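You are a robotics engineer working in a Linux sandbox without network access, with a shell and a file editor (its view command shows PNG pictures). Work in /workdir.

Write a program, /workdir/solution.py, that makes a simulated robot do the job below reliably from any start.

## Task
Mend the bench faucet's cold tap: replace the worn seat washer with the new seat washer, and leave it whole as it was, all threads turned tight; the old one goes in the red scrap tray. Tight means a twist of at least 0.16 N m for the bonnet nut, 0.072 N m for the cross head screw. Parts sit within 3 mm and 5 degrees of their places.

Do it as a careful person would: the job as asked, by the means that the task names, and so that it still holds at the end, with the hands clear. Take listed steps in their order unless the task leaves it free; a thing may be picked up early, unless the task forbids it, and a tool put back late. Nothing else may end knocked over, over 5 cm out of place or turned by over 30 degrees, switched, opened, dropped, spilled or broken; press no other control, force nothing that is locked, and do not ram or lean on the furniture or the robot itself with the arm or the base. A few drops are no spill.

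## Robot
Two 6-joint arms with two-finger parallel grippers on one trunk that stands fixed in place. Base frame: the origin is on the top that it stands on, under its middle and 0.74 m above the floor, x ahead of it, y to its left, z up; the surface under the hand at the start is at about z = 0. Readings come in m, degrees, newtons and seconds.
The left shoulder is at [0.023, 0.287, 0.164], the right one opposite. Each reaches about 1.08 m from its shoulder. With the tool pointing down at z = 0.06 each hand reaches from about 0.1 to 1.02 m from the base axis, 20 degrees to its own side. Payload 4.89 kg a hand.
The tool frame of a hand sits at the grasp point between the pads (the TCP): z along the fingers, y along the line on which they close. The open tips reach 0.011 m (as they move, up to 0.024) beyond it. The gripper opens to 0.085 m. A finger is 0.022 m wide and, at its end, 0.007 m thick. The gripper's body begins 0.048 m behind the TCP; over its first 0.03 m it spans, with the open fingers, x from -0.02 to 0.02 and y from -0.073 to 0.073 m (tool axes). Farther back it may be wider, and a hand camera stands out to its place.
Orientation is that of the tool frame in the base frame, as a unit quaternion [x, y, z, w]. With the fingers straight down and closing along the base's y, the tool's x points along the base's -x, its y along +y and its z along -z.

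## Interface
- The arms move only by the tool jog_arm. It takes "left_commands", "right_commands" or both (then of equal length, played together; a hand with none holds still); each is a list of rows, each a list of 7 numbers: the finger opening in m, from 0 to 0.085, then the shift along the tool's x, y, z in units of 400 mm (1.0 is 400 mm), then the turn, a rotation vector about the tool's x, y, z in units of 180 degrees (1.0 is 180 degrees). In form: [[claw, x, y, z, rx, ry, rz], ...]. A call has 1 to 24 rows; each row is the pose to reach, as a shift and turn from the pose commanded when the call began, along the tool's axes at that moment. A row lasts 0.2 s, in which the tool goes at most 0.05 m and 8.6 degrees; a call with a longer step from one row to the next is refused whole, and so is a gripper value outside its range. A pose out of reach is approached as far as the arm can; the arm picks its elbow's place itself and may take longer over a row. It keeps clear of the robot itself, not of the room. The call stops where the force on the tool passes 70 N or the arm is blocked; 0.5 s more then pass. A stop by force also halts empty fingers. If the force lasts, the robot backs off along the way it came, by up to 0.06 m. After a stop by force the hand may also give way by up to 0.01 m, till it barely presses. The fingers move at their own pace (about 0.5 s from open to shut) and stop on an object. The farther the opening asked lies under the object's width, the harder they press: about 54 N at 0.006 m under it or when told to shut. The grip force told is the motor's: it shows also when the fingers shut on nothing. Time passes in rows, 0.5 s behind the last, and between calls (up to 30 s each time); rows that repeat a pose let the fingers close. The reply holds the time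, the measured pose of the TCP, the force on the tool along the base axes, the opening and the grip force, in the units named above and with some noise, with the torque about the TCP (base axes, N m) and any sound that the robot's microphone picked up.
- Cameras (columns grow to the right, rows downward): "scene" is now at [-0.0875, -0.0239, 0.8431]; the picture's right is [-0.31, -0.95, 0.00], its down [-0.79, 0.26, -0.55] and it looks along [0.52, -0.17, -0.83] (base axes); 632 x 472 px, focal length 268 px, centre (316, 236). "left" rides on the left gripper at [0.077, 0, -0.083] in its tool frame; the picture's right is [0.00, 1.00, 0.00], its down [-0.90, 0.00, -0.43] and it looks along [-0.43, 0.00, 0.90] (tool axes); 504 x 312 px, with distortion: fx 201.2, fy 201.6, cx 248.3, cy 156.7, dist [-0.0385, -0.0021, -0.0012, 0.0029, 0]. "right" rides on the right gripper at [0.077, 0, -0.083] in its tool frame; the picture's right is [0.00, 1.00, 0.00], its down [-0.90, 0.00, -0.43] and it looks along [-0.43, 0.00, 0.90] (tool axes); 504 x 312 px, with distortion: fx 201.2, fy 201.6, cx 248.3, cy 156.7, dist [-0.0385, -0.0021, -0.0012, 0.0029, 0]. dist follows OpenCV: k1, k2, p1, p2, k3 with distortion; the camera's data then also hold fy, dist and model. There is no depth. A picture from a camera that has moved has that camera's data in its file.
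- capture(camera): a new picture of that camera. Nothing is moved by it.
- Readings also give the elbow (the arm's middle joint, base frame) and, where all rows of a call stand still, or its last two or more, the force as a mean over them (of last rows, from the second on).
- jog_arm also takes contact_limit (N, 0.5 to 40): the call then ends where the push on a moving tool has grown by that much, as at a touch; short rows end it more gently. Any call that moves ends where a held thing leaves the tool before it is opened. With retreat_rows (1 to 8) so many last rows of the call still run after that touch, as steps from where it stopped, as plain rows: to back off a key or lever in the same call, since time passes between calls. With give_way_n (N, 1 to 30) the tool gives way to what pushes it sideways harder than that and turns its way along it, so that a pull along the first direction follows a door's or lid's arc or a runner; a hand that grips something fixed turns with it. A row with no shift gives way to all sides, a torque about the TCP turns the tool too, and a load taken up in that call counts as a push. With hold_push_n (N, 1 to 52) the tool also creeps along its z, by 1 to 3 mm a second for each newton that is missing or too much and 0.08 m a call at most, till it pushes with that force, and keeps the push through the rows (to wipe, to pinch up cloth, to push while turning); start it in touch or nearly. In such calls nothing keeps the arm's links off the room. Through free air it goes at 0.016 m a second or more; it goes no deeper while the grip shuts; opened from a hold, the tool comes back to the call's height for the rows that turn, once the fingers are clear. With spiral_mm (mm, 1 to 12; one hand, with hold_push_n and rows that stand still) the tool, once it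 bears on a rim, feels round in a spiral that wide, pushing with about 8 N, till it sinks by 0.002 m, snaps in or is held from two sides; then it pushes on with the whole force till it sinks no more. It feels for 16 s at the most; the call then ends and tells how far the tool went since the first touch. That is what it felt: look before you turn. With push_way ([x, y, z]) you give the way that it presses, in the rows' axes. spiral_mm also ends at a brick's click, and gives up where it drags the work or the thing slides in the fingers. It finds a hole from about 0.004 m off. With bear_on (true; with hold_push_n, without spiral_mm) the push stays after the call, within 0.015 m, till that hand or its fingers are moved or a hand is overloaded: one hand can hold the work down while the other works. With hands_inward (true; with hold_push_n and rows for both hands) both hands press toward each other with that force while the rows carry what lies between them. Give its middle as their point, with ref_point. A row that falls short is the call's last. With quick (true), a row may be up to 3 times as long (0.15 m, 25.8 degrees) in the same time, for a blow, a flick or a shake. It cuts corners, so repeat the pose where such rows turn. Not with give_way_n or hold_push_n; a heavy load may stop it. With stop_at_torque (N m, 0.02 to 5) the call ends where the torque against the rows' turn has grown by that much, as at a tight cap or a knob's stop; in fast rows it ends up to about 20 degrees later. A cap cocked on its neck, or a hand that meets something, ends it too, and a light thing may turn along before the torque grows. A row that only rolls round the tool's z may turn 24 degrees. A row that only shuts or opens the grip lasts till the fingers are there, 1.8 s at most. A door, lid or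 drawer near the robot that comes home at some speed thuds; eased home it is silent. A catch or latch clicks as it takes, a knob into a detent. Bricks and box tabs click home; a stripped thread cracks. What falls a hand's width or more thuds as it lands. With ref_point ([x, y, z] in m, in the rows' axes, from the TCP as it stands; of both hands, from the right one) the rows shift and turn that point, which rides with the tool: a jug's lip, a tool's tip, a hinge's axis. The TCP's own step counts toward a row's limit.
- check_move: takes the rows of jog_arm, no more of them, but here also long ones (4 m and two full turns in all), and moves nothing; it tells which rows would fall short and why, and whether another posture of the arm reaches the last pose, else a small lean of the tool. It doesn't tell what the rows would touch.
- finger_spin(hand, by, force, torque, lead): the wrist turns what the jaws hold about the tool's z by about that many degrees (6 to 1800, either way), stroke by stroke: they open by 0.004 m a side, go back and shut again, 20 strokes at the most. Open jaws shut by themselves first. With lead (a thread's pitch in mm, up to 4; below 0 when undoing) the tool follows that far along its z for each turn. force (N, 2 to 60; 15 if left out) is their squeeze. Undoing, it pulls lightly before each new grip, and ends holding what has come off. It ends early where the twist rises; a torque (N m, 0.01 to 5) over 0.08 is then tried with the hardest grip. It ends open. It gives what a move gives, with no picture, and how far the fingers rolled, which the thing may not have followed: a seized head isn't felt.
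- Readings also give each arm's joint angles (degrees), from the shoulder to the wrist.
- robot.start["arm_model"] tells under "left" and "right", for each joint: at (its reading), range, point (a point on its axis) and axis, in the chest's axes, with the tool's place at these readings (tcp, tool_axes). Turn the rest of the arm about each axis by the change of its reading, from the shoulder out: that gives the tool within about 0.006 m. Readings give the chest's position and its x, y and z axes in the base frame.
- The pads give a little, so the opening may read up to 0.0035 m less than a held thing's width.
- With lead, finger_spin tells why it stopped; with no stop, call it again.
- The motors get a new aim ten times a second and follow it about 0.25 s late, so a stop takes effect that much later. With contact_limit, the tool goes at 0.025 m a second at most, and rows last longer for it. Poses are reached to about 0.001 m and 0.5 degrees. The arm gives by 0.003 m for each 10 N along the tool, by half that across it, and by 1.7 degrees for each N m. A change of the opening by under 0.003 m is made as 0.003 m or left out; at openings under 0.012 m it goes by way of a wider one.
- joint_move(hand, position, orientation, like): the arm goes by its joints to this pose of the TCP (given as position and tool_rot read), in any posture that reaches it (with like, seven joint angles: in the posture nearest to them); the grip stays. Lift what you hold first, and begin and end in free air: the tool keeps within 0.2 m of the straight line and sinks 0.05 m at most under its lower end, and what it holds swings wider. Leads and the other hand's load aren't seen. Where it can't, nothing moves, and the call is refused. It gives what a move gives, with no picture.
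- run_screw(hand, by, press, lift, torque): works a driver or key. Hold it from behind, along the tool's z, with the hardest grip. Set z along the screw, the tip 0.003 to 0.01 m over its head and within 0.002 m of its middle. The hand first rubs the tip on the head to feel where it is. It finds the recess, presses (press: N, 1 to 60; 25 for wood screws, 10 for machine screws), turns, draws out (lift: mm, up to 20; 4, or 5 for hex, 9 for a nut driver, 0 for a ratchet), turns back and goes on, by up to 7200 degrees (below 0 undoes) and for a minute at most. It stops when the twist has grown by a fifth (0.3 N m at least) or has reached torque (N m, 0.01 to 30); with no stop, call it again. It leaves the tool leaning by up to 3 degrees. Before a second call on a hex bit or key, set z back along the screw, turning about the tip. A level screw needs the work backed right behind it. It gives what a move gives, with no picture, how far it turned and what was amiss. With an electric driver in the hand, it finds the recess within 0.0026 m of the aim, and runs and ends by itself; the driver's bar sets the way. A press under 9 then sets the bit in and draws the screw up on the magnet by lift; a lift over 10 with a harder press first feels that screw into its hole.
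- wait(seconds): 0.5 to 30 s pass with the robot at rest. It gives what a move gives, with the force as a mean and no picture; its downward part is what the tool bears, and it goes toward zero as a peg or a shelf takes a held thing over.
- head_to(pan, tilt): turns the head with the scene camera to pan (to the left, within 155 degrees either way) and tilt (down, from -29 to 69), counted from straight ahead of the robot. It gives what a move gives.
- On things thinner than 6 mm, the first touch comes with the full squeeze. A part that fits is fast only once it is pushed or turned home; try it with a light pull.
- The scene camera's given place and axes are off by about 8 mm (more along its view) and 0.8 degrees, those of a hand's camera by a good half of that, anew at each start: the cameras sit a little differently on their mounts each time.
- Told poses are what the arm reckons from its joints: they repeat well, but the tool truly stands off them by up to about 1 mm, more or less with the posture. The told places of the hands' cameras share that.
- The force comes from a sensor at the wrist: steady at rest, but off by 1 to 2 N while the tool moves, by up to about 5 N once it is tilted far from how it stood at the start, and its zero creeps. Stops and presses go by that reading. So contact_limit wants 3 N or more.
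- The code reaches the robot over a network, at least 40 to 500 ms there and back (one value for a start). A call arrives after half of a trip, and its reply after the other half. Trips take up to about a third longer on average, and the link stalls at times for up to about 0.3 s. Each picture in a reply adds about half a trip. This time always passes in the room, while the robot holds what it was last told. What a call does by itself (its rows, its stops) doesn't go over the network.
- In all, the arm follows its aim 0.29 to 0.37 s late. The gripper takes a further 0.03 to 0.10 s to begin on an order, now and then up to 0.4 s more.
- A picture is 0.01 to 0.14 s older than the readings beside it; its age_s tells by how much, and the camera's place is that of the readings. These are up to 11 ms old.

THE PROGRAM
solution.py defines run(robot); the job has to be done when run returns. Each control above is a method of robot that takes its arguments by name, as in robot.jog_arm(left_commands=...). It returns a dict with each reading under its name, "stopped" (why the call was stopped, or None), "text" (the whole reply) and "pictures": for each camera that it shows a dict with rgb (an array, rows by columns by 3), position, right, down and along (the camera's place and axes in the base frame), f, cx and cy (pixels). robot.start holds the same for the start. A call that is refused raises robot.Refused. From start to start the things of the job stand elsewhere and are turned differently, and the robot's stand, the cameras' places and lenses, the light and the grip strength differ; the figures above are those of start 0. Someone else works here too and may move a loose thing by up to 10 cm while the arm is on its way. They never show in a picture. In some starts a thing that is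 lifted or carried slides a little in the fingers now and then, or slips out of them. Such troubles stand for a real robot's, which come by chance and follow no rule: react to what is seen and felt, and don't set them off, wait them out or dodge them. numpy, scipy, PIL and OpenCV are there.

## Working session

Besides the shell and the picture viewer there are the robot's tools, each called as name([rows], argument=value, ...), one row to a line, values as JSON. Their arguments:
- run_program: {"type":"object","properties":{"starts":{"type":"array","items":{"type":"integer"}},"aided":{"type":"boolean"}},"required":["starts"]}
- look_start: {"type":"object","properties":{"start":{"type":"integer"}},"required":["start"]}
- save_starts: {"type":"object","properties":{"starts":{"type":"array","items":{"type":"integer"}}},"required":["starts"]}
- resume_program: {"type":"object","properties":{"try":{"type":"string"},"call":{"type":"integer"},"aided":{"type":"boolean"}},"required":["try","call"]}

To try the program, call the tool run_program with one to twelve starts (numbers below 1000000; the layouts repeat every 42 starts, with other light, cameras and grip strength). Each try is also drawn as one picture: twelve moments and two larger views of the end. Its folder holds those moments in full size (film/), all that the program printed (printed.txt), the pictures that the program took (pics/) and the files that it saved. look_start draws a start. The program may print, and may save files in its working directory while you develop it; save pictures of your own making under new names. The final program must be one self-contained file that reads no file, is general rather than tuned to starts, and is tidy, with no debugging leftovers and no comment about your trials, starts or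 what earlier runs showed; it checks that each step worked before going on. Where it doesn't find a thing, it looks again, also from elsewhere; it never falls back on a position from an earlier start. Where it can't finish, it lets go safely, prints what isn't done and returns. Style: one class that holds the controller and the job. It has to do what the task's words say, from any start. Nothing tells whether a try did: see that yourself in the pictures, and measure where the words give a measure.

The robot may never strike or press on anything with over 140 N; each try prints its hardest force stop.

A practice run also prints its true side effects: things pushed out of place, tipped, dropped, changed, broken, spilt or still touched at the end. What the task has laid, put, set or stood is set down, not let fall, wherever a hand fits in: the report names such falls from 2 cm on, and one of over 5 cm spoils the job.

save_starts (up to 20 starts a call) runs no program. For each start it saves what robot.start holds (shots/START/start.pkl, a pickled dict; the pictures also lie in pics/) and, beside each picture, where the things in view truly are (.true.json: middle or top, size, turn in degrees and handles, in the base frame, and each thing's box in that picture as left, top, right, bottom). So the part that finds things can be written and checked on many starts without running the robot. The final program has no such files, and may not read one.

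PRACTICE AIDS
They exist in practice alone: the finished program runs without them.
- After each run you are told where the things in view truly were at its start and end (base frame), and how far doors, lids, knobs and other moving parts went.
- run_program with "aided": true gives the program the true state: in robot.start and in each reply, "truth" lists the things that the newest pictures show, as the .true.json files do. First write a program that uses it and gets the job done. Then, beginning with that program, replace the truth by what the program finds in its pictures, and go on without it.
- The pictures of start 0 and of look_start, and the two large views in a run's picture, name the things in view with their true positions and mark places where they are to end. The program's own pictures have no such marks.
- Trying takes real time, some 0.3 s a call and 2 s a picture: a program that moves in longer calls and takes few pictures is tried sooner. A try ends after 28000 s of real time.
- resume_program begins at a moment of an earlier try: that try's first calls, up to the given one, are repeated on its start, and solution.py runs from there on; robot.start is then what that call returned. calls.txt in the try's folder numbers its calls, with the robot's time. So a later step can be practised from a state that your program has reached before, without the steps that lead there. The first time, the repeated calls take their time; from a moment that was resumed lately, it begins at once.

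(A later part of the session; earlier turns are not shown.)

run_program(starts=[4,2,0,30], aided=true)

```text
start 4: the program ran to its end; ended at 210 s after 127 calls; force stops 0; side effects: none; picture: runs/030_start4/film.png
truly, at the start (base frame, m): bench faucet middle [0.301, 0.018, 0.077], turned -114.0 degrees; new seat washer middle [0.24, 0.387, 0.015], turned 81.0 degrees; fluted cold handle middle [0.308, -0.04, 0.116], turned -114.0 degrees; blue button cap middle [0.308, -0.04, 0.144], turned -114.0 degrees; scrap top [0.31, -0.283, 0.004], turned -103.0 degrees; faucet leaflet middle [0.616, 0.075, 0.133], turned -90.0 degrees; short cross screwdriver middle [0.376, 0.357, 0.086], turned -80.0 degrees; red scrap tray middle [0.31, -0.283, 0.011], turned -103.0 degrees
truly, at the end (base frame, m): bench faucet middle [0.301, 0.018, 0.077], turned -114.0 degrees; new seat washer middle [0.43, -0.101, 0.006], turned 82.0 degrees; fluted cold handle middle [0.308, -0.04, 0.116], turned -114.0 degrees; blue button cap middle [0.308, -0.04, 0.144], turned -114.0 degrees; scrap top [0.31, -0.283, 0.004], turned -103.0 degrees; faucet leaflet middle [0.616, 0.075, 0.133], turned -90.0 degrees; red scrap tray middle [0.31, -0.283, 0.011], turned -103.0 degrees; red shop towel middle [0.323, -0.524, 0.018], its own corners [[0.279, -0.515, 0.001], [0.243, -0.582, 0.015], [0.361, -0.673, 0.003], [0.341, -0.397, 0.001]], 33% lying open
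== call 23 t 28 done: survey the bench worker left tap-true [-1.7  1.5]
Stopped: the new washer can't be stood upright. Not done: lay the new washer ready; find the cold tap's axis; take off the cap; undo the screw and take off the handle; take off the bonnet nut; pull the cartridge; put the worn washer in the scrap tray; fit the new washer; fit the cartridge; fit and tighten the bonnet nut; fit the handle; tighten the screw; fit the cap; clear the hand.

start 2: the program ran to its end; ended at 294 s after 187 calls; force stops 0; side effects: none; picture: runs/030_start2/film.png
truly, at the start (base frame, m): bench faucet middle [0.28, -0.101, 0.077], turned -89.0 degrees; fluted cold handle middle [0.31, -0.152, 0.116], turned -89.0 degrees; blue button cap middle [0.31, -0.152, 0.144], turned -89.0 degrees; scrap top [0.329, -0.403, 0.004], turned -112.0 degrees; faucet leaflet middle [0.621, -0.181, 0.133], turned -88.0 degrees; short cross screwdriver middle [0.352, 0.21, 0.086], turned -99.0 degrees; red shop towel middle [0.323, -0.674, 0.018], its own corners [[0.279, -0.665, 0.001], [0.243, -0.732, 0.015], [0.362, -0.822, 0.003], [0.341, -0.547, 0.001]], 33% lying open; red scrap tray middle [0.329, -0.403, 0.011], turned -112.0 degrees
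truly, at the end (base frame, m): bench faucet middle [0.28, -0.101, 0.077], turned -89.0 degrees; new seat washer middle [0.169, -0.189, 0.006], turned -122.0 degrees; fluted cold handle middle [0.31, -0.152, 0.116], turned -88.0 degrees; blue button cap middle [0.451, -0.199, 0.007], turned -89.0 degrees; scrap top [0.329, -0.403, 0.004], turned -112.0 degrees; short cross screwdriver middle [0.345, 0.214, 0.086], turned -99.0 degrees; faucet parts board middle [0.289, 0.241, 0.03], turned -99.0 degrees
== call 23 t 30 done: survey the bench worker right tap-true [-1.2  0.2]
== call 56 t 86 done: lay the new washer ready 
== call 77 t 120 done: find the cold tap's axis worker right tap-true [-0.2  0.1]
== call 92 t 145 done: take off the cap 
Stopped: row 1 steps farther than a row can; nothing moved. Not done: undo the screw and take off the handle; take off the bonnet nut; pull the cartridge; put the worn washer in the scrap tray; fit the new washer; fit the cartridge; fit and tighten the bonnet nut; fit the handle; tighten the screw; fit the cap; clear the hand.

start 0: the program ran to its end; ended at 301 s after 172 calls; force stops 0; side effects: none; picture: runs/030_start0/film.png
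truly, at the start (base frame, m): bench faucet middle [0.255, 0.044, 0.077], turned -82.0 degrees; fluted cold handle middle [0.291, -0.002, 0.116], turned -82.0 degrees; blue button cap middle [0.291, -0.002, 0.144], turned -82.0 degrees; scrap top [0.316, -0.243, 0.004], turned -65.0 degrees; faucet leaflet middle [0.616, -0.011, 0.133], turned -86.0 degrees; short cross screwdriver middle [0.389, 0.34, 0.086], turned -87.0 degrees; red scrap tray middle [0.316, -0.243, 0.011], turned -65.0 degrees; faucet parts board middle [0.327, 0.357, 0.03], turned -87.0 degrees
truly, at the end (base frame, m): bench faucet middle [0.255, 0.044, 0.077], turned -82.0 degrees; new seat washer middle [0.415, 0.127, 0.006], turned 81.0 degrees; fluted cold handle middle [0.291, -0.002, 0.116], turned -82.0 degrees; blue button cap middle [0.42, 0.04, 0.007], turned -82.0 degrees; scrap top [0.316, -0.243, 0.004], turned -65.0 degrees; short cross screwdriver middle [0.391, 0.341, 0.086], turned -87.0 degrees; faucet parts board middle [0.328, 0.357, 0.03], turned -87.0 degrees; faucet leaflet middle [0.616, -0.011, 0.133], turned -86.0 degrees; red shop towel middle [0.323, -0.524, 0.018], its own corners [[0.279, -0.515, 0.001], [0.243, -0.582, 0.015], [0.361, -0.673, 0.003], [0.341, -0.397, 0.001]], 33% lying open
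== call 23 t 28 done: survey the bench worker left tap-true [ 0.1 -0.2]
== call 96 t 167 done: lay the new washer ready 
== call 114 t 200 done: find the cold tap's axis worker left tap-true [-0.3 -0.1]
== call 130 t 224 done: take off the cap 
Stopped: row 1 steps farther than a row can; nothing moved. Not done: undo the screw and take off the handle; take off the bonnet nut; pull the cartridge; put the worn washer in the scrap tray; fit the new washer; fit the cartridge; fit and tighten the bonnet nut; fit the handle; tighten the screw; fit the cap; clear the hand.

start 30: the program ran to its end; ended at 248 s after 140 calls; force stops 0; side effects: none; picture: runs/030_start30/film.png
truly, at the start (base frame, m): bench faucet middle [0.31, -0.191, 0.077], turned -91.0 degrees; fluted cold handle middle [0.339, -0.242, 0.116], turned -91.0 degrees; blue button cap middle [0.339, -0.242, 0.144], turned -91.0 degrees; scrap top [0.3, -0.419, 0.004], turned -106.0 degrees; short cross screwdriver middle [0.32, 0.122, 0.086], turned -88.0 degrees; faucet leaflet middle [0.573, -0.146, 0.133], turned -87.0 degrees
truly, at the end (base frame, m): bench faucet middle [0.31, -0.191, 0.077], turned -91.0 degrees; new seat washer middle [0.412, -0.389, 0.006], turned 11.0 degrees; fluted cold handle middle [0.339, -0.242, 0.116], turned -91.0 degrees; blue button cap middle [0.131, -0.179, 0.007], turned -91.0 degrees; scrap top [0.3, -0.419, 0.004], turned -106.0 degrees; short cross screwdriver middle [0.321, 0.122, 0.086], turned -88.0 degrees; faucet parts board middle [0.259, 0.14, 0.03], turned -88.0 degrees; faucet leaflet middle [0.573, -0.146, 0.133], turned -87.0 degrees
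== call 20 t 30 done: survey the bench worker right tap-true [-0.8 -0.2]
== call 52 t 89 done: lay the new washer ready 
== call 70 t 122 done: find the cold tap's axis worker right tap-true [-1.2 -0.5]
   !! 85 right hand out of reach, approached as far as the arm can: row 8 (row 8: the arm would meet the robot's body; short by 0.003 m and 0.0 degrees)
== call 87 t 149 done: take off the cap 
Stopped: row 1 steps farther than a row can; nothing moved. Not done: undo the screw and take off the handle; take off the bonnet nut; pull the cartridge; put the worn washer in the scrap tray; fit the new washer; fit the cartridge; fit and tighten the bonnet nut; fit the handle; tighten the screw; fit the cap; clear the hand.
```

```bash
cd /workdir; cut -c1-160 runs/030_start4/x_log.txt | sed -n 42,75p; echo; cut -c1-160 runs/030_start2/x_log.txt | sed -n 98,205p
```

```text
 39   56.3 l   241.8   386.0  209.1  -40.0  15.1 F  -0.2  -0.4   0.9 Tz -0.02 g 85.2  0N move<travel<grip_washer<take_washer<lay_washer_ready  
 40   57.3 l   253.0   376.1  208.9  -40.4  15.0 F  -1.0   0.0   0.6 Tz -0.01 g 85.2  0N move<travel<grip_washer<take_washer<lay_washer_ready  
 41   58.8 l   253.2   376.7   96.4  -40.2  14.8 F  -0.8  -0.5   1.3 Tz  0.00 g 85.2  0N move<travel<grip_washer<take_washer<lay_washer_ready  
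 42 capture snap<grip_washer<take_washer<lay_washer_ready
 43   61.5 l   253.0   376.4  209.3  -40.2  14.8 F   0.3  -0.6   0.5 Tz  0.00 g 85.2  0N move<travel<grip_washer<take_washer<lay_washer_ready  
 44   62.8 l   262.6   434.5  208.9  -40.3  14.8 F  -0.2  -0.9   0.8 Tz -0.01 g 85.2  0N move<travel<grip_washer<take_washer<lay_washer_ready  
 45   64.2 l   263.0   434.1   96.1  -39.8  15.0 F  -0.5  -0.6   1.1 Tz -0.02 g 85.2  0N move<travel<grip_washer<take_washer<lay_washer_ready  
 46 capture snap<grip_washer<take_washer<lay_washer_ready
 47   66.9 l   263.0   434.1   96.1  -39.7  14.9 F  -0.2  -0.6   0.7 Tz -0.01 g 28.8  0N set_fingers<open_for<grip_washer<take_washer<lay_washer_read  
 48   67.9 l   249.3   442.4   63.7  -39.7  14.9 F   0.4  -1.0   0.9 Tz  0.00 g 28.8  0N move<settle<grip_washer<take_washer<lay_washer_ready  
 49   69.0 l   249.5   443.4   62.6  -39.7  14.9 F   0.0  -0.4   0.7 Tz  0.00 g 28.8  0N move<settle<grip_washer<take_washer<lay_washer_ready  
 50   71.3 l   250.2   443.6   37.9  -40.2  14.9 F   0.1  -0.3   1.0 Tz  0.02 g 28.8  0N feel<grip_washer<take_washer<lay_washer_ready  
 51   72.9 l   250.2   443.6   37.8  -40.2  14.9 F   0.1  -0.4   1.3 Tz  0.02 g 12.5 21N set_fingers<close_on<grip_washer<take_washer<lay_washer_read  
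 52   74.4 l   250.0   443.3   68.1  -40.2  14.9 F   0.2  -0.8   0.8 Tz -0.01 g 12.5 20N move<shift_washer<take_washer<lay_washer_ready  
   ~held 52 new seat washer [-5.5  0.6 22.4] tilt 1 
 53   76.5 l   250.3   443.2  213.5  -40.2  15.0 F  -0.2  -1.0   0.5 Tz -0.02 g 12.5 21N move<travel<set_down<shift_washer<take_washer<lay_washer_rea  
 54   80.4 l   431.5  -101.3  212.4  -40.2  14.9 F  -0.3  -0.4   0.6 Tz  0.00 g 12.5 21N move<travel<set_down<shift_washer<take_washer<lay_washer_rea  
 55   82.1 l   431.8  -101.6   54.2  -40.2  14.9 F  -0.4  -0.8   0.9 Tz -0.02 g 12.5 20N move<travel<set_down<shift_washer<take_washer<lay_washer_rea  
 56   84.4 l   432.1  -101.2   28.5  -40.2  14.9 F   0.4  -0.4   1.2 Tz  0.01 g 12.0 21N feel<set_down<shift_washer<take_washer<lay_washer_ready  STOP
 57   86.0 l   432.1  -101.2   28.5  -40.2  14.9 F   0.4  -0.6   0.5 Tz  0.03 g 29.5  0N set_fingers<open_for<set_down<shift_washer<take_washer<lay_w  
 58   87.7 l   431.9  -101.2   78.6  -40.2  14.9 F  -0.2  -0.7   1.0 Tz -0.03 g 29.5  0N move<set_down<shift_washer<take_washer<lay_washer_ready  
 59   90.3 l   431.6  -101.4  209.8  -40.2  14.9 F  -0.3  -0.2   0.7 Tz  0.00 g 85.2  0N move<travel<grip_washer<take_washer<lay_washer_ready  
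 60   91.4 l   443.8  -111.9  209.8  -40.2  14.9 F  -0.5   0.1   0.7 Tz  0.01 g 85.2  0N move<travel<grip_washer<take_washer<lay_washer_ready  
 61   93.1 l   443.9  -112.0   87.2  -40.2  14.9 F  -0.5  -0.5   1.2 Tz -0.01 g 85.2  0N move<travel<grip_washer<take_washer<lay_washer_ready  
 62 capture snap<grip_washer<take_washer<lay_washer_ready
 63   96.1 l   443.9  -111.9   87.2  -39.8  15.1 F  -0.2  -0.1   0.8 Tz  0.02 g 29.3  0N set_fingers<open_for<grip_washer<take_washer<lay_washer_read  
 64   97.2 l   433.2  -100.8   54.2  -39.8  15.1 F  -0.6  -0.6   1.1 Tz -0.01 g 29.3  0N move<settle<grip_washer<take_washer<lay_washer_ready  
 65   99.5 l   433.3  -101.0   29.1  -39.8  15.1 F  -0.4  -0.3   1.3 Tz  0.01 g 29.3  0N feel<grip_washer<take_washer<lay_washer_ready  
 66  101.1 l   433.3  -101.0   29.1  -39.8  15.1 F  -0.2  -0.3   1.3 Tz  0.02 g 12.5 20N set_fingers<close_on<grip_washer<take_washer<lay_washer_read  
 67  102.8 l   433.4  -101.0   59.4  -39.8  15.1 F  -0.6  -0.5   0.5 Tz -0.02 g 12.5 20N move<shift_washer<take_washer<lay_washer_ready  
   ~held 67 new seat washer [-4.4 -0.1 23. ] tilt 0 
 68  104.3 l   432.1  -101.8   55.1  -39.8  15.1 F  -0.2  -0.5   1.0 Tz  0.01 g 12.5 20N move<travel<set_down<shift_washer<take_washer<lay_washer_rea  
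 69  106.7 l   432.4  -101.9   28.7  -39.8  15.1 F  -0.4   0.1   1.7 Tz  0.02 g 12.5 20N feel<set_down<shift_washer<take_washer<lay_washer_ready  STOP
 70  108.3 l   432.4  -101.9   28.7  -39.8  15.1 F  -0.7   0.0   1.2 Tz  0.01 g 29.5  0N set_fingers<open_for<set_down<shift_washer<take_washer<lay_w  

 92  144.7 r   450.3  -199.7   78.9   90.2   0.1 F  -0.4  -0.7  -0.8 Tz  0.00 g 37.7  0N move<set_down<park<take_off  
== call 92 t 145 done: take off the cap 
 93  146.3 r   450.4  -199.7  209.1   90.2   0.1 F   0.0  -0.6   0.1 Tz  0.00 g 85.1  0N move<travel<locate_driver<take_driver<take_off_handle  
 94  149.8 r   347.8   205.2  219.6   -9.1  -0.0 F  -0.2  -0.7  -0.4 Tz  0.00 g 85.1  0N move<travel<locate_driver<take_driver<take_off_handle  
 95 capture snap<locate_driver<take_driver<take_off_handle
 96  151.9 r   348.0   204.8  219.5   81.2  -0.0 F  -0.1   0.0  -0.4 Tz -0.02 g 85.1  0N roll<turn_to<travel<locate_driver<take_driver<take_off_handl  
 97  153.0 r   349.0   204.6  219.5   81.1  -0.0 F  -0.3   0.0   0.1 Tz  0.00 g 85.1  0N move<travel<locate_driver<take_driver<take_off_handle  
 98 capture snap<locate_driver<take_driver<take_off_handle
 99  154.8 r   348.9   204.6  219.5   81.1  -0.0 F  -0.4   0.0  -0.4 Tz  0.00 g 42.2  0N set_fingers<open_for<take_driver<take_off_handle  
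100  155.9 r   350.5   210.6  189.7   81.2  -0.0 F  -0.3  -1.0   0.1 Tz  0.01 g 42.2  0N move<settle<take_driver<take_off_handle  
101  160.2 r   350.8   210.9  123.7   81.1  -0.0 F  -0.5  -0.7  -0.1 Tz  0.03 g 42.2  0N feel<take_driver<take_off_handle  
102  161.9 r   350.5   210.9  124.1   81.2   0.0 F  -0.4  -0.8   1.0 Tz  0.01 g 25.9 54N set_fingers<close_on<take_driver<take_off_handle  
103  165.3 r   350.3   211.3  174.1   81.2   0.0 F  -0.7  -0.7  -1.1 Tz -0.03 g 25.9 54N feel<take_driver<take_off_handle  
   ~held 103 short cross screwdriver [ 0.3  0.3 38.1] tilt 1 
104  166.6 r   351.3   210.8  234.1   81.2   0.0 F  -0.3  -0.5  -1.5 Tz  0.02 g 25.9 54N move<take_driver<take_off_handle  
105 capture snap<find_stand_hole<take_driver<take_off_handle
106  168.1 r   351.1   210.5  291.7   81.2   0.0 F  -0.3  -0.7  -1.4 Tz  0.03 g 25.9 54N move<travel<screw_strokes<take_off_handle  
107  171.5 r   329.4    22.4  291.9  -27.1   0.1 F   0.0  -0.6  -1.2 Tz  0.01 g 25.9 54N move<travel<screw_strokes<take_off_handle  
108  175.0 r   309.3  -152.9  291.4 -127.1  -0.3 F  -0.6   0.2  -0.5 Tz  0.01 g 25.9 53N move<travel<screw_strokes<take_off_handle  
109  176.2 r   308.6  -153.0  250.9 -127.6   0.2 F  -0.3  -0.8  -0.7 Tz  0.02 g 25.9 54N move<settle<screw_stroke<screw_strokes<take_off_handle  
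110  177.7 r   309.0  -152.9  245.6 -127.6   0.2 F  -0.8  -1.4   6.9 Tz  0.04 g 25.9 54N screw_stroke<screw_strokes<take_off_handle  
111  181.2 r   308.9  -151.4  245.2  142.6   0.1 F  -0.5  -1.4   5.9 Tz -0.02 g 25.9 54N roll<screw_stroke<screw_strokes<take_off_handle  
112  182.5 r   308.6  -151.3  251.0  142.4  -0.1 F  -0.2  -0.6  -1.2 Tz  0.00 g 25.9 54N lift_tip<screw_strokes<take_off_handle  
113  185.9 r   309.1  -152.2  250.9 -127.3  -0.1 F  -0.4  -0.4  -0.9 Tz  0.02 g 25.9 54N roll<lift_tip<screw_strokes<take_off_handle  
   ~held 113 short cross screwdriver [ 0.2 -0.2 40.9] tilt 1 (SLID)
114  187.0 r   309.1  -152.3  251.0 -127.2  -0.1 F  -0.6  -0.4  -1.0 Tz  0.01 g 25.9 54N move<settle<screw_stroke<screw_strokes<take_off_handle  
115  188.5 r   309.5  -152.2  247.4 -127.2  -0.2 F  -1.0  -1.2   9.9 Tz  0.01 g 25.9 53N screw_stroke<screw_strokes<take_off_handle  
116  192.0 r   309.3  -151.3  248.1  142.8  -0.1 F  -1.8  -1.9  10.0 Tz  0.00 g 25.9 54N roll<screw_stroke<screw_strokes<take_off_handle  
117  193.3 r   309.1  -151.2  251.2  142.8  -0.1 F  -0.7  -0.5  -1.0 Tz  0.00 g 25.9 54N lift_tip<screw_strokes<take_off_handle  
118  196.7 r   309.2  -154.6  251.2 -127.4  -0.1 F   0.4  -0.6  -0.4 Tz  0.02 g 25.9 54N roll<lift_tip<screw_strokes<take_off_handle  
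119  197.8 r   308.5  -153.4  250.9 -127.4  -0.1 F  -0.5  -0.7  -1.0 Tz  0.03 g 25.9 53N move<settle<screw_stroke<screw_strokes<take_off_handle  
120  199.3 r   309.0  -153.0  248.0 -127.4   0.3 F  -0.7   0.9  12.0 Tz  0.01 g 25.9 54N screw_stroke<screw_strokes<take_off_handle  
121  202.8 r   308.2  -150.6  248.7  142.4   0.4 F  -0.6  -2.5  12.3 Tz  0.00 g 25.9 54N roll<screw_stroke<screw_strokes<take_off_handle  
122  204.1 r   307.2  -150.6  251.4  142.6   0.1 F   0.7  -0.7  -1.3 Tz  0.01 g 25.9 54N lift_tip<screw_strokes<take_off_handle  
123  207.5 r   307.5  -149.6  251.3 -127.1  -0.2 F  -3.4   0.2  -0.2 Tz  0.02 g 25.9 54N roll<lift_tip<screw_strokes<take_off_handle  
124  208.6 r   310.0  -151.4  251.3 -127.0  -0.0 F  -0.1  -0.5  -1.1 Tz  0.01 g 25.9 54N move<settle<screw_stroke<screw_strokes<take_off_handle  
125  210.1 r   309.8  -152.2  249.6 -127.1  -0.3 F  -2.9  -2.6  15.4 Tz  0.04 g 25.9 53N screw_stroke<screw_strokes<take_off_handle  
126  213.6 r   310.1  -152.3  250.1  142.8  -0.7 F  -4.4   0.6  15.0 Tz  0.02 g 25.9 54N roll<screw_stroke<screw_strokes<take_off_handle  
127  214.8 r   310.1  -152.7  251.4  142.8  -0.2 F  -1.2   0.9  -0.7 Tz  0.03 g 25.9 54N lift_tip<screw_strokes<take_off_handle  
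128  218.3 r   308.0  -154.7  252.0 -127.1   0.3 F  -0.3  -0.3  -0.5 Tz  0.01 g 25.9 54N roll<lift_tip<screw_strokes<take_off_handle  
129  219.4 r   307.6  -152.5  251.7 -127.1   0.1 F   0.1  -0.6  -1.3 Tz  0.00 g 25.9 54N move<settle<screw_stroke<screw_strokes<take_off_handle  
130  220.5 r   307.6  -152.5  251.5 -127.5   0.1 F  -0.3  -0.9  -1.2 Tz  0.02 g 25.9 54N move<settle<screw_stroke<screw_strokes<take_off_handle  
131  221.5 r   307.6  -152.5  251.5 -127.5   0.1 F  -0.1  -0.8  -1.0 Tz  0.02 g 25.9 54N move<settle<screw_stroke<screw_strokes<take_off_handle  
132  222.6 r   307.6  -152.5  251.5 -127.5   0.1 F  -0.3  -1.0  -0.9 Tz  0.02 g 25.9 54N move<settle<screw_stroke<screw_strokes<take_off_handle  
133  224.1 r   309.1  -151.7  250.0 -127.1  -0.2 F  -1.1  -2.4  17.5 Tz  0.02 g 25.9 54N screw_stroke<screw_strokes<take_off_handle  
134  227.6 r   310.2  -149.8  249.5  142.7  -0.1 F  -3.6  -3.6  15.5 Tz  0.00 g 25.9 54N roll<screw_stroke<screw_strokes<take_off_handle  
135  228.8 r   309.9  -150.0  249.7  142.8   0.0 F  -1.4  -2.8  -1.8 Tz  0.01 g 25.9 54N lift_tip<screw_strokes<take_off_handle  
136  232.3 r   313.6  -151.5  250.9 -127.7   0.2 F   3.3  -1.2  -0.6 Tz  0.00 g 25.9 53N roll<lift_tip<screw_strokes<take_off_handle  
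137  233.4 r   312.6  -152.8  251.5 -127.7   0.9 F   4.9   1.2  -1.4 Tz -0.01 g 25.9 54N move<settle<screw_stroke<screw_strokes<take_off_handle  
138  234.4 r   312.7  -152.6  251.6 -127.6   0.5 F   6.3   1.2   0.0 Tz  0.02 g 25.9 54N move<settle<screw_stroke<screw_strokes<take_off_handle  
139  235.6 r   311.5  -153.2  251.9 -127.5   0.7 F   6.9   1.3  -0.6 Tz  0.02 g 25.9 54N move<settle<screw_stroke<screw_strokes<take_off_handle  
140  236.6 r   311.5  -153.7  252.0 -127.4   0.4 F   8.5   1.0  -1.2 Tz  0.02 g 25.9 54N move<settle<screw_stroke<screw_strokes<take_off_handle  
141  238.1 r   312.2  -153.9  247.8 -127.3   0.4 F   7.3  -1.6   9.4 Tz -0.03 g 25.9 54N screw_stroke<screw_strokes<take_off_handle  
142  241.6 r   305.2  -151.9  245.9  142.7  -1.7 F  -4.8   0.9   8.7 Tz  0.01 g 25.9 54N roll<screw_stroke<screw_strokes<take_off_handle  
143  242.8 r   305.4  -152.7  250.1  142.7  -1.2 F  -4.2  -1.0  -2.1 Tz -0.01 g 25.9 54N lift_tip<screw_strokes<take_off_handle  
144  244.2 r   307.2  -152.3  290.9  142.9  -0.6 F  -0.2  -0.6  -1.5 Tz  0.01 g 25.9 54N move<travel<return_driver<let_go_safely  
145  247.1 r   342.9   215.8  289.6   81.6   0.5 F  -0.2  -0.5  -0.4 Tz  0.03 g 25.9 54N move<travel<return_driver<let_go_safely  
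146  248.4 r   343.7   214.5  235.1   81.6   0.0 F  -0.2  -0.8  -0.1 Tz  0.01 g 25.9 54N move<travel<return_driver<let_go_safely  
147 capture snap<find_stand_hole<return_driver<let_go_safely
148  249.8 r   344.1   214.7  171.6   81.6   0.0 F  -0.2  -0.4  -1.1 Tz  0.02 g 25.9 54N move<settle<return_driver<let_go_safely  
149  250.9 r   344.2   215.6  171.5   81.1   0.0 F  -0.4  -0.5  -0.4 Tz  0.05 g 25.9 54N move<settle<return_driver<let_go_safely  
150  252.0 r   345.2   215.4  171.2   81.1   0.0 F  -0.6  -0.3  -1.0 Tz  0.04 g 25.9 54N move<settle<return_driver<let_go_safely  
151  253.0 r   345.1   215.4  171.2   81.1   0.0 F  -0.7  -0.5  -1.0 Tz  0.04 g 25.9 54N move<settle<return_driver<let_go_safely  
152  254.3 r   345.5   215.1  167.9   81.1   0.0 F   0.0  -0.7  -0.2 Tz  0.02 g 25.9 54N feel<return_driver<let_go_safely  STOP
153  255.6 r   345.7   215.0  236.2   81.6   0.2 F   0.2  -0.7  -1.4 Tz  0.01 g 25.9 54N move<travel<return_driver<let_go_safely  
154 capture snap<find_stand_hole<return_driver<let_go_safely
155  257.0 r   347.4   216.0  172.3   81.6   0.2 F  -0.4  -0.4  -0.9 Tz  0.02 g 25.9 54N move<settle<return_driver<let_go_safely  
156  258.1 r   348.5   215.8  172.1   81.6   0.1 F  -0.4  -0.4  -1.1 Tz  0.00 g 25.9 54N move<settle<return_driver<let_go_safely  
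157  259.5 r   348.4   216.2  165.4   81.6   0.3 F   0.0  -0.8  -0.8 Tz  0.00 g 25.9 54N feel<return_driver<let_go_safely  STOP
158  260.8 r   345.5   214.9  236.8   81.1  -0.2 F  -0.1  -0.6  -1.3 Tz  0.03 g 25.9 54N move<travel<return_driver<let_go_safely  
159 capture snap<find_stand_hole<return_driver<let_go_safely
160  262.2 r   345.5   218.3  172.2   81.1  -0.2 F  -0.5  -0.1  -0.4 Tz  0.03 g 25.9 54N move<settle<return_driver<let_go_safely  
161  263.5 r   345.3   218.3  167.9   81.1  -0.2 F  -0.6  -0.2   0.0 Tz  0.03 g 25.9 54N feel<return_driver<let_go_safely  STOP
162  264.8 r   345.2   215.5  236.3   81.1  -0.3 F  -0.3  -0.7  -1.4 Tz  0.01 g 25.9 54N move<travel<return_driver<let_go_safely  
163 capture snap<find_stand_hole<return_driver<let_go_safely
164  266.3 r   344.6   217.2  171.5   81.1  -0.3 F  -0.3  -0.5  -0.8 Tz  0.03 g 25.9 54N move<settle<return_driver<let_go_safely  
165  267.4 r   344.7   217.3  171.6   81.1  -0.3 F  -0.5  -0.5  -0.6 Tz  0.03 g 25.9 54N move<settle<return_driver<let_go_safely  
166  268.5 r   343.7   218.3  172.4   81.6   0.2 F   0.1  -0.5  -0.6 Tz  0.03 g 25.9 54N move<settle<return_driver<let_go_safely  
167  269.8 r   343.7   218.5  167.9   81.6   0.2 F   0.2  -0.9   0.4 Tz  0.01 g 25.9 54N feel<return_driver<let_go_safely  STOP
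168  271.1 r   344.4   215.7  235.9   81.1  -0.1 F  -0.2  -0.9  -0.9 Tz  0.04 g 25.9 54N move<travel<return_driver<let_go_safely  
169 capture snap<find_stand_hole<return_driver<let_go_safely
170  272.6 r   342.3   215.9  171.8   81.1  -0.2 F  -0.2  -0.3  -0.7 Tz  0.04 g 25.9 53N move<settle<return_driver<let_go_safely  
171  273.9 r   342.4   216.0  167.9   81.1  -0.2 F  -0.6  -0.6   0.0 Tz  0.04 g 25.9 54N feel<return_driver<let_go_safely  STOP
172  275.1 r   345.7   215.2  235.5   81.1  -0.2 F  -0.1  -0.4  -1.2 Tz  0.00 g 25.9 54N move<travel<return_driver<let_go_safely  
173 capture snap<find_stand_hole<return_driver<let_go_safely
174  276.6 r   343.3   214.1  172.0   81.1   0.0 F   0.0  -0.7  -0.3 Tz  0.03 g 25.9 54N move<settle<return_driver<let_go_safely  
175  277.6 r   344.5   214.9  172.1   81.1   0.0 F  -0.5  -0.5  -0.6 Tz  0.03 g 25.9 54N move<settle<return_driver<let_go_safely  
176  278.7 r   343.5   215.3  171.9   81.6   0.0 F  -0.1  -0.6  -0.7 Tz  0.03 g 25.9 54N move<settle<return_driver<let_go_safely  
177  279.8 r   343.5   215.3  171.9   81.6   0.0 F  -0.3  -0.5  -0.6 Tz  0.03 g 25.9 54N move<settle<return_driver<let_go_safely  
178  281.0 r   344.0   214.6  167.7   81.6   0.0 F   0.0  -0.7   0.3 Tz  0.02 g 25.9 54N feel<return_driver<let_go_safely  STOP
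179  282.3 r   344.6   216.8  236.2   81.1   0.0 F  -0.3  -0.8  -1.0 Tz  0.03 g 25.9 54N move<travel<return_driver<let_go_safely  
180 capture snap<find_stand_hole<return_driver<let_go_safely
181  283.7 r   346.1   214.1  172.1   81.1   0.0 F  -0.2  -0.3  -1.4 Tz  0.02 g 25.9 54N move<settle<return_driver<let_go_safely  
182  287.2 r   345.6   214.4  125.7   81.1   0.0 F   0.3  -0.8   0.8 Tz  0.01 g 25.9 54N feel<return_driver<let_go_safely  STOP
   ~moved 182 faucet parts board [0.293, 0.24, 0.03] -> [0.289, 0.241, 0.03] yaw -99.0 -99.0 tilt 0
183  288.9 r   345.6   214.4  125.7   81.1   0.0 F   0.1  -0.9   0.2 Tz  0.00 g 41.4  0N set_fingers<open_for<return_driver<let_go_safely  
184  290.6 r   345.5   214.7  195.5   81.1   0.0 F  -0.4  -0.7  -0.5 Tz  0.00 g 41.4  0N move<return_driver<let_go_safely  
185  292.3 r   345.5   214.7  195.4   81.1   0.0 F  -0.7  -0.8  -0.6 Tz  0.00 g 53.6  0N set_fingers<let_go_safely  
186  293.9 r   345.2   214.5  210.3   81.1   0.0 F   0.0  -0.3  -0.5 Tz  0.01 g 53.6  0N feel<let_go_safely  
```

```bash
cd /workdir && grep -h "~" runs/030_*/x_log.txt | cut -c1-150; cut -c1-140 runs/030_start0/x_log.txt | sed -n '/^131/,/^172/p'; cut -c1-140 runs/030_start30/x_log.txt | sed -n '/^ 95/,/^135/p'
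```

```text
   ~held 32 new seat washer [ 4.6  0.5 23.5] tilt 90 
   ~held 48 new seat washer [-0.2 -0.1 19.6] tilt 90 
   ~held 72 new seat washer [-5.4  0.3 19.8] tilt 90 
   ~held 74 new seat washer [-6.8  0.3 17.8] tilt 151 (SLID)
   ~held 75 new seat washer [-8.9 -0.1 16.7] tilt 151 (SLID)
   ~held 123 blue button cap [ 0.4  0.7 22.5] tilt 0 
   ~held 141 short cross screwdriver [ 3.  -0.1 38.6] tilt 1 
   ~held 156 short cross screwdriver [ 2.9  0.3 43.5] tilt 1 (SLID)
   ~held 31 new seat washer [-0.5 -0.2 22. ] tilt 0 
   ~held 33 new seat washer [-0.1 -0.2 24.6] tilt 1 (SLID)
   ~held 85 blue button cap [-0.2 -0.1 22.1] tilt 0 
   ~held 103 short cross screwdriver [ 0.3  0.3 38.1] tilt 1 
   ~held 113 short cross screwdriver [ 0.2 -0.2 40.9] tilt 1 (SLID)
   ~moved 182 faucet parts board [0.293, 0.24, 0.03] -> [0.289, 0.241, 0.03] yaw -99.0 -99.0 tilt 0
   ~held 28 new seat washer [ 2.3 -1.2 23.3] tilt 1 
   ~held 80 blue button cap [-0.5 -1.3 21.5] tilt 0 
   ~held 101 short cross screwdriver [ 1.8  0.4 38.8] tilt 1 
   ~held 125 short cross screwdriver [ 2.9  0.3 42.6] tilt 2 (SLID)
   ~moved 34 new seat washer [0.24, 0.387, 0.015] -> [0.247, 0.43, 0.015] yaw 81.0 82.0 tilt 0
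   ~moved 35 new seat washer [0.247, 0.43, 0.015] -> [0.249, 0.444, 0.015] yaw 82.0 82.0 tilt 0
   ~held 52 new seat washer [-5.5  0.6 22.4] tilt 1 
   ~held 67 new seat washer [-4.4 -0.1 23. ] tilt 0 
   ~held 80 new seat washer [-5.  -0.7 23.1] tilt 0 
   ~held 93 new seat washer [-4.2 -0.2 23. ] tilt 1 
   ~held 106 new seat washer [-4.8 -0.5 23.1] tilt 1 
   ~held 120 new seat washer [-4.5  0.1 23.5] tilt 1 
131  226.2 l   420.2    40.1  209.4  -82.5   0.0 F   0.9  -0.6  -0.3 Tz -0.01 g 85.2  0N move<travel<locate_driver<take_driver<take_off_hand
132  228.7 l   385.7   340.9  220.4  -57.2   0.4 F   1.5  -1.0   0.4 Tz -0.02 g 85.2  0N move<travel<locate_driver<take_driver<take_off_hand
133 capture snap<locate_driver<take_driver<take_off_handle
134  230.7 l   386.0   341.4  220.3   32.8   0.0 F   2.0  -0.6   0.5 Tz  0.00 g 85.2  0N roll<turn_to<travel<locate_driver<take_driver<take_
135  231.8 l   386.0   341.4  220.3   32.8   0.0 F   1.9  -0.5   0.4 Tz -0.01 g 85.2  0N move<travel<locate_driver<take_driver<take_off_hand
136 capture snap<locate_driver<take_driver<take_off_handle
137  233.6 l   385.9   341.4  220.3   32.8  -0.2 F   1.8  -0.2  -0.4 Tz  0.01 g 42.0  0N set_fingers<open_for<take_driver<take_off_handle  
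138  234.7 l   391.0   341.5  190.4   32.8  -0.2 F   0.4   0.4   0.4 Tz  0.01 g 42.0  0N move<settle<take_driver<take_off_handle  
139  239.0 l   391.3   341.6  124.3   32.8  -0.2 F   1.6   0.0   0.7 Tz  0.01 g 42.0  0N feel<take_driver<take_off_handle  
140  240.7 l   391.3   341.6  124.5   32.8  -0.2 F   0.9  -0.2   1.7 Tz  0.01 g 26.1 54N set_fingers<close_on<take_driver<take_off_handle  
141  244.2 l   391.3   341.7  174.6   32.8  -0.2 F   1.1   0.2  -0.7 Tz -0.01 g 26.1 54N feel<take_driver<take_off_handle  
   ~held 141 short cross screwdriver [ 3.  -0.1 38.6] tilt 1 
142  245.5 l   391.1   341.7  235.0   32.8  -0.2 F   1.0  -0.4  -0.5 Tz -0.01 g 26.1 54N move<take_driver<take_off_handle  
143 capture snap<find_stand_hole<take_driver<take_off_handle
144  246.9 l   391.3   341.7  292.3   32.8  -0.2 F   1.1  -0.8  -0.2 Tz -0.02 g 26.1 53N move<travel<screw_strokes<take_off_handle  
145  250.6 l   337.2   164.4  292.3  -86.6  -0.1 F   1.0  -0.2   0.3 Tz  0.00 g 26.1 54N move<travel<screw_strokes<take_off_handle  
146  254.3 l   287.0    -0.4  291.6 -198.1  -0.1 F   1.1   0.6  -0.4 Tz  0.00 g 26.1 54N move<travel<screw_strokes<take_off_handle  
147  255.6 l   286.0    -0.7  251.2 -197.9  -0.0 F   1.8  -0.9   0.8 Tz  0.00 g 26.1 54N move<settle<screw_stroke<screw_strokes<take_off_han
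148  257.1 l   286.7    -0.9  246.1 -197.9  -0.0 F   0.8  -0.1   8.8 Tz  0.01 g 26.1 54N screw_stroke<screw_strokes<take_off_handle  
149  260.6 l   292.4     2.3  245.7   71.6   0.1 F   0.9   0.2   6.7 Tz -0.01 g 26.1 54N roll<screw_stroke<screw_strokes<take_off_handle  
150  261.9 l   292.8     2.3  252.1   71.6   0.1 F   2.3  -0.1  -0.8 Tz -0.01 g 26.1 54N lift_tip<screw_strokes<take_off_handle  
151  265.4 l   286.7    -0.9  251.5 -198.1  -0.1 F   1.3  -1.0  -0.3 Tz -0.01 g 26.1 54N roll<lift_tip<screw_strokes<take_off_handle  
152  266.5 l   286.7    -0.9  251.4 -198.1  -0.1 F   1.3  -1.0  -0.1 Tz  0.00 g 26.1 54N move<settle<screw_stroke<screw_strokes<take_off_han
153  268.0 l   286.7    -0.7  245.5 -198.1   0.0 F   0.8   0.3   6.0 Tz  0.00 g 26.1 53N screw_stroke<screw_strokes<take_off_handle  
154  271.5 l   292.5     2.0  246.2   71.4   0.0 F   0.8   0.1   6.7 Tz -0.02 g 26.1 54N roll<screw_stroke<screw_strokes<take_off_handle  
155  272.8 l   292.6     2.2  252.6   71.4   0.1 F   0.8  -0.3  -0.9 Tz -0.01 g 26.1 54N lift_tip<screw_strokes<take_off_handle  
156  276.2 l   287.4    -0.7  252.5 -198.2   0.0 F   1.3   0.4   0.5 Tz -0.01 g 26.1 54N roll<lift_tip<screw_strokes<take_off_handle  
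   ~held 156 short cross screwdriver [ 2.9  0.3 43.5] tilt 1 (SLID)
157  277.3 l   287.4    -0.7  252.5 -198.2   0.0 F   1.2   0.4   0.5 Tz  0.00 g 26.1 54N move<settle<screw_stroke<screw_strokes<take_off_han
158  278.4 l   286.5    -0.8  252.7 -198.8   0.2 F   2.4   0.2   0.7 Tz  0.00 g 26.1 54N move<settle<screw_stroke<screw_strokes<take_off_han
159  279.9 l   287.3    -1.0  251.0 -198.8   0.2 F   1.0   1.2  17.6 Tz  0.00 g 26.1 54N screw_stroke<screw_strokes<take_off_handle  
160  283.4 l   292.2     1.5  251.7   71.4   0.2 F  -0.9   0.8  18.2 Tz -0.01 g 26.1 54N roll<screw_stroke<screw_strokes<take_off_handle  
161  284.7 l   292.4     2.1  252.3   71.5   0.3 F   0.4  -1.7  -0.5 Tz  0.00 g 26.1 54N lift_tip<screw_strokes<take_off_handle  
162  285.9 l   292.5     1.9  292.0   71.4   0.1 F   1.4  -0.4  -0.6 Tz -0.02 g 26.1 54N move<travel<return_driver<let_go_safely  
163  288.6 l   391.8   342.6  292.3   32.9  -0.0 F   0.5  -1.4  -0.1 Tz -0.01 g 26.1 53N move<travel<return_driver<let_go_safely  
164  289.9 l   392.3   342.0  235.5   32.9  -0.3 F   0.9  -0.3  -0.4 Tz  0.01 g 26.1 54N move<travel<return_driver<let_go_safely  
165 capture snap<find_stand_hole<return_driver<let_go_safely
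166  291.3 l   392.7   341.9  172.2   32.9  -0.3 F   0.8  -0.5  -0.1 Tz  0.01 g 26.1 54N move<settle<return_driver<let_go_safely  
167  294.6 l   392.8   342.0  129.1   32.9   0.1 F   0.7  -0.3   1.5 Tz  0.01 g 26.1 54N feel<return_driver<let_go_safely  STOP
168  296.3 l   392.8   342.0  129.1   32.9   0.1 F   1.0  -0.3   0.8 Tz  0.01 g 41.7  0N set_fingers<open_for<return_driver<let_go_safely  
169  298.0 l   392.7   341.9  199.2   32.9   0.1 F   1.1  -0.7  -0.2 Tz -0.02 g 41.7  0N move<return_driver<let_go_safely  
170  299.7 l   392.7   341.9  199.2   32.9   0.1 F   1.0  -0.8   0.0 Tz -0.03 g 53.7  0N set_fingers<let_go_safely  
171  301.2 l   392.5   342.0  209.5   32.9   0.1 F   1.4  -0.2   0.2 Tz -0.02 g 53.7  0N feel<let_go_safely  
 95  162.2 r   321.6   121.9  189.6   32.3   0.1 F  -1.1  -0.8   0.4 Tz  0.01 g 42.5  0N move<settle<take_driver<take_off_handle  
 96  163.3 r   321.6   122.0  189.6   32.3  -0.0 F  -0.6  -0.6   0.4 Tz  0.02 g 42.5  0N move<settle<take_driver<take_off_handle  
 97  164.5 r   321.2   121.4  189.7   31.9   0.3 F  -0.7   0.2   0.3 Tz  0.01 g 42.5  0N move<settle<take_driver<take_off_handle  
 98  165.6 r   321.3   121.3  189.9   31.9   0.3 F  -0.5  -0.3   0.5 Tz  0.01 g 42.5  0N move<settle<take_driver<take_off_handle  
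 99  170.0 r   321.7   121.6  124.2   31.9   0.3 F  -0.3  -0.3   0.6 Tz  0.01 g 42.5  0N feel<take_driver<take_off_handle  
100  171.7 r   321.6   121.7  124.2   31.9   0.2 F  -0.2  -0.3   0.9 Tz  0.02 g 26.1 42N set_fingers<close_on<take_driver<take_off_handle  
101  175.3 r   321.9   121.7  173.8   31.9   0.2 F  -0.3  -0.7  -1.0 Tz -0.02 g 26.1 42N feel<take_driver<take_off_handle  
   ~held 101 short cross screwdriver [ 1.8  0.4 38.8] tilt 1 
102  176.6 r   321.7   121.9  234.1   31.9   0.3 F  -0.7  -0.1  -0.7 Tz -0.02 g 26.1 42N move<take_driver<take_off_handle  
103 capture snap<find_stand_hole<take_driver<take_off_handle
104  178.1 r   321.7   122.0  292.4   31.9   0.2 F   0.5  -0.5  -0.9 Tz -0.01 g 26.1 42N move<travel<screw_strokes<take_off_handle  
105  181.3 r   328.2   -69.4  292.2  -60.1   0.2 F  -0.3  -0.5   0.0 Tz -0.01 g 26.1 42N move<travel<screw_strokes<take_off_handle  
106  184.4 r   334.6  -244.3  291.6 -144.4  -0.1 F  -0.7  -0.3  -0.7 Tz  0.00 g 26.1 42N move<travel<screw_strokes<take_off_handle  
107  185.8 r   334.5  -244.4  250.4 -144.3   0.1 F  -0.1  -0.5   0.0 Tz  0.01 g 26.1 42N move<settle<screw_stroke<screw_strokes<take_off_han
108  186.9 r   334.5  -244.5  250.4 -144.3   0.1 F  -0.2  -0.5  -0.2 Tz  0.00 g 26.1 42N move<settle<screw_stroke<screw_strokes<take_off_han
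109  188.5 r   334.7  -244.5  244.8 -144.3   0.1 F  -1.7  -0.7   6.6 Tz  0.01 g 26.1 42N screw_stroke<screw_strokes<take_off_handle  
110  192.0 r   336.5  -239.8  245.4  125.4  -0.4 F  -0.9  -0.2   4.8 Tz -0.01 g 26.1 41N roll<screw_stroke<screw_strokes<take_off_handle  
111  193.3 r   335.9  -239.5  251.6  125.5  -0.3 F  -0.1   0.0  -0.7 Tz -0.02 g 26.1 42N lift_tip<screw_strokes<take_off_handle  
112  196.9 r   335.3  -245.0  250.8 -144.3  -0.2 F   0.2  -0.3  -0.5 Tz  0.00 g 26.1 42N roll<lift_tip<screw_strokes<take_off_handle  
113  198.0 r   335.3  -245.0  250.8 -144.1  -0.2 F   0.3  -0.4  -0.8 Tz  0.00 g 26.1 41N move<settle<screw_stroke<screw_strokes<take_off_han
114  199.2 r   335.7  -244.1  251.8 -144.1  -0.2 F   0.0  -0.6  -0.8 Tz  0.00 g 26.1 42N move<settle<screw_stroke<screw_strokes<take_off_han
115  200.3 r   334.4  -243.9  251.7 -144.1  -0.2 F   0.0  -0.5  -0.5 Tz -0.01 g 26.1 41N move<settle<screw_stroke<screw_strokes<take_off_han
116  201.5 r   335.4  -244.3  251.4 -144.3  -0.2 F   0.2  -0.4  -0.5 Tz  0.01 g 26.1 42N move<settle<screw_stroke<screw_strokes<take_off_han
117  203.0 r   334.9  -244.1  246.3 -144.7   0.0 F  -1.9  -0.7   8.7 Tz  0.01 g 26.1 41N screw_stroke<screw_strokes<take_off_handle  
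118  206.6 r   335.7  -239.9  246.1  125.6  -0.3 F  -1.0   0.2   5.6 Tz  0.00 g 26.1 42N roll<screw_stroke<screw_strokes<take_off_handle  
119  207.9 r   335.1  -239.8  252.0  125.5  -0.2 F   0.0  -0.6  -1.0 Tz -0.03 g 26.1 42N lift_tip<screw_strokes<take_off_handle  
120  211.5 r   334.8  -244.7  252.0 -144.1   0.1 F  -0.1  -0.5  -0.8 Tz  0.00 g 26.1 42N roll<lift_tip<screw_strokes<take_off_handle  
121  212.6 r   334.8  -244.7  251.8 -144.6   0.1 F   0.1  -0.1  -0.6 Tz  0.00 g 26.1 42N move<settle<screw_stroke<screw_strokes<take_off_han
122  214.2 r   334.5  -244.5  245.8 -144.6   0.3 F  -0.5  -0.1   5.5 Tz  0.02 g 26.1 42N screw_stroke<screw_strokes<take_off_handle  
123  217.7 r   335.3  -239.4  246.4  125.7   0.0 F  -0.8  -0.7   4.7 Tz -0.02 g 26.1 42N roll<screw_stroke<screw_strokes<take_off_handle  
124  219.1 r   335.3  -239.3  252.3  125.7  -0.1 F  -0.5  -0.5  -0.8 Tz -0.01 g 26.1 42N lift_tip<screw_strokes<take_off_handle  
125  222.6 r   334.3  -244.4  252.6 -144.3   0.2 F  -0.2  -0.4  -0.9 Tz  0.00 g 26.1 42N roll<lift_tip<screw_strokes<take_off_handle  
   ~held 125 short cross screwdriver [ 2.9  0.3 42.6] tilt 2 (SLID)
126  223.8 r   334.3  -244.4  252.6 -144.1   0.2 F  -0.1  -0.4  -0.8 Tz  0.00 g 26.1 42N move<settle<screw_stroke<screw_strokes<take_off_han
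127  225.3 r   334.5  -244.0  250.1 -144.1  -0.1 F  -2.7  -1.2  16.2 Tz  0.02 g 26.1 42N screw_stroke<screw_strokes<take_off_handle  
128  228.8 r   335.3  -239.4  250.6  125.7  -0.1 F  -1.8  -1.1  14.5 Tz -0.01 g 26.1 41N roll<screw_stroke<screw_strokes<take_off_handle  
129  230.2 r   335.1  -239.6  252.6  125.7  -0.2 F  -0.3  -0.4  -0.7 Tz -0.01 g 26.1 42N lift_tip<screw_strokes<take_off_handle  
130  231.4 r   335.4  -239.6  291.8  125.7  -0.2 F  -0.8  -0.1  -1.2 Tz -0.02 g 26.1 42N move<travel<return_driver<let_go_safely  
131  234.9 r   321.9   121.7  292.3   32.0  -0.4 F  -0.2  -0.8  -0.5 Tz  0.00 g 26.1 42N move<travel<return_driver<let_go_safely  
132  236.3 r   322.1   122.5  236.6   32.0  -0.1 F  -0.3  -0.1  -0.3 Tz  0.01 g 26.1 42N move<travel<return_driver<let_go_safely  
133 capture snap<find_stand_hole<return_driver<let_go_safely
134  237.8 r   322.7   122.6  172.0   32.0  -0.1 F  -0.5  -0.6  -0.5 Tz  0.02 g 26.1 42N move<settle<return_driver<let_go_safely  
135  241.3 r   322.2   122.8  127.8   32.0  -0.1 F  -0.7  -0.8   1.1 Tz  0.01 g 26.1 42N feel<return_driver<let_go_safely  STOP
```

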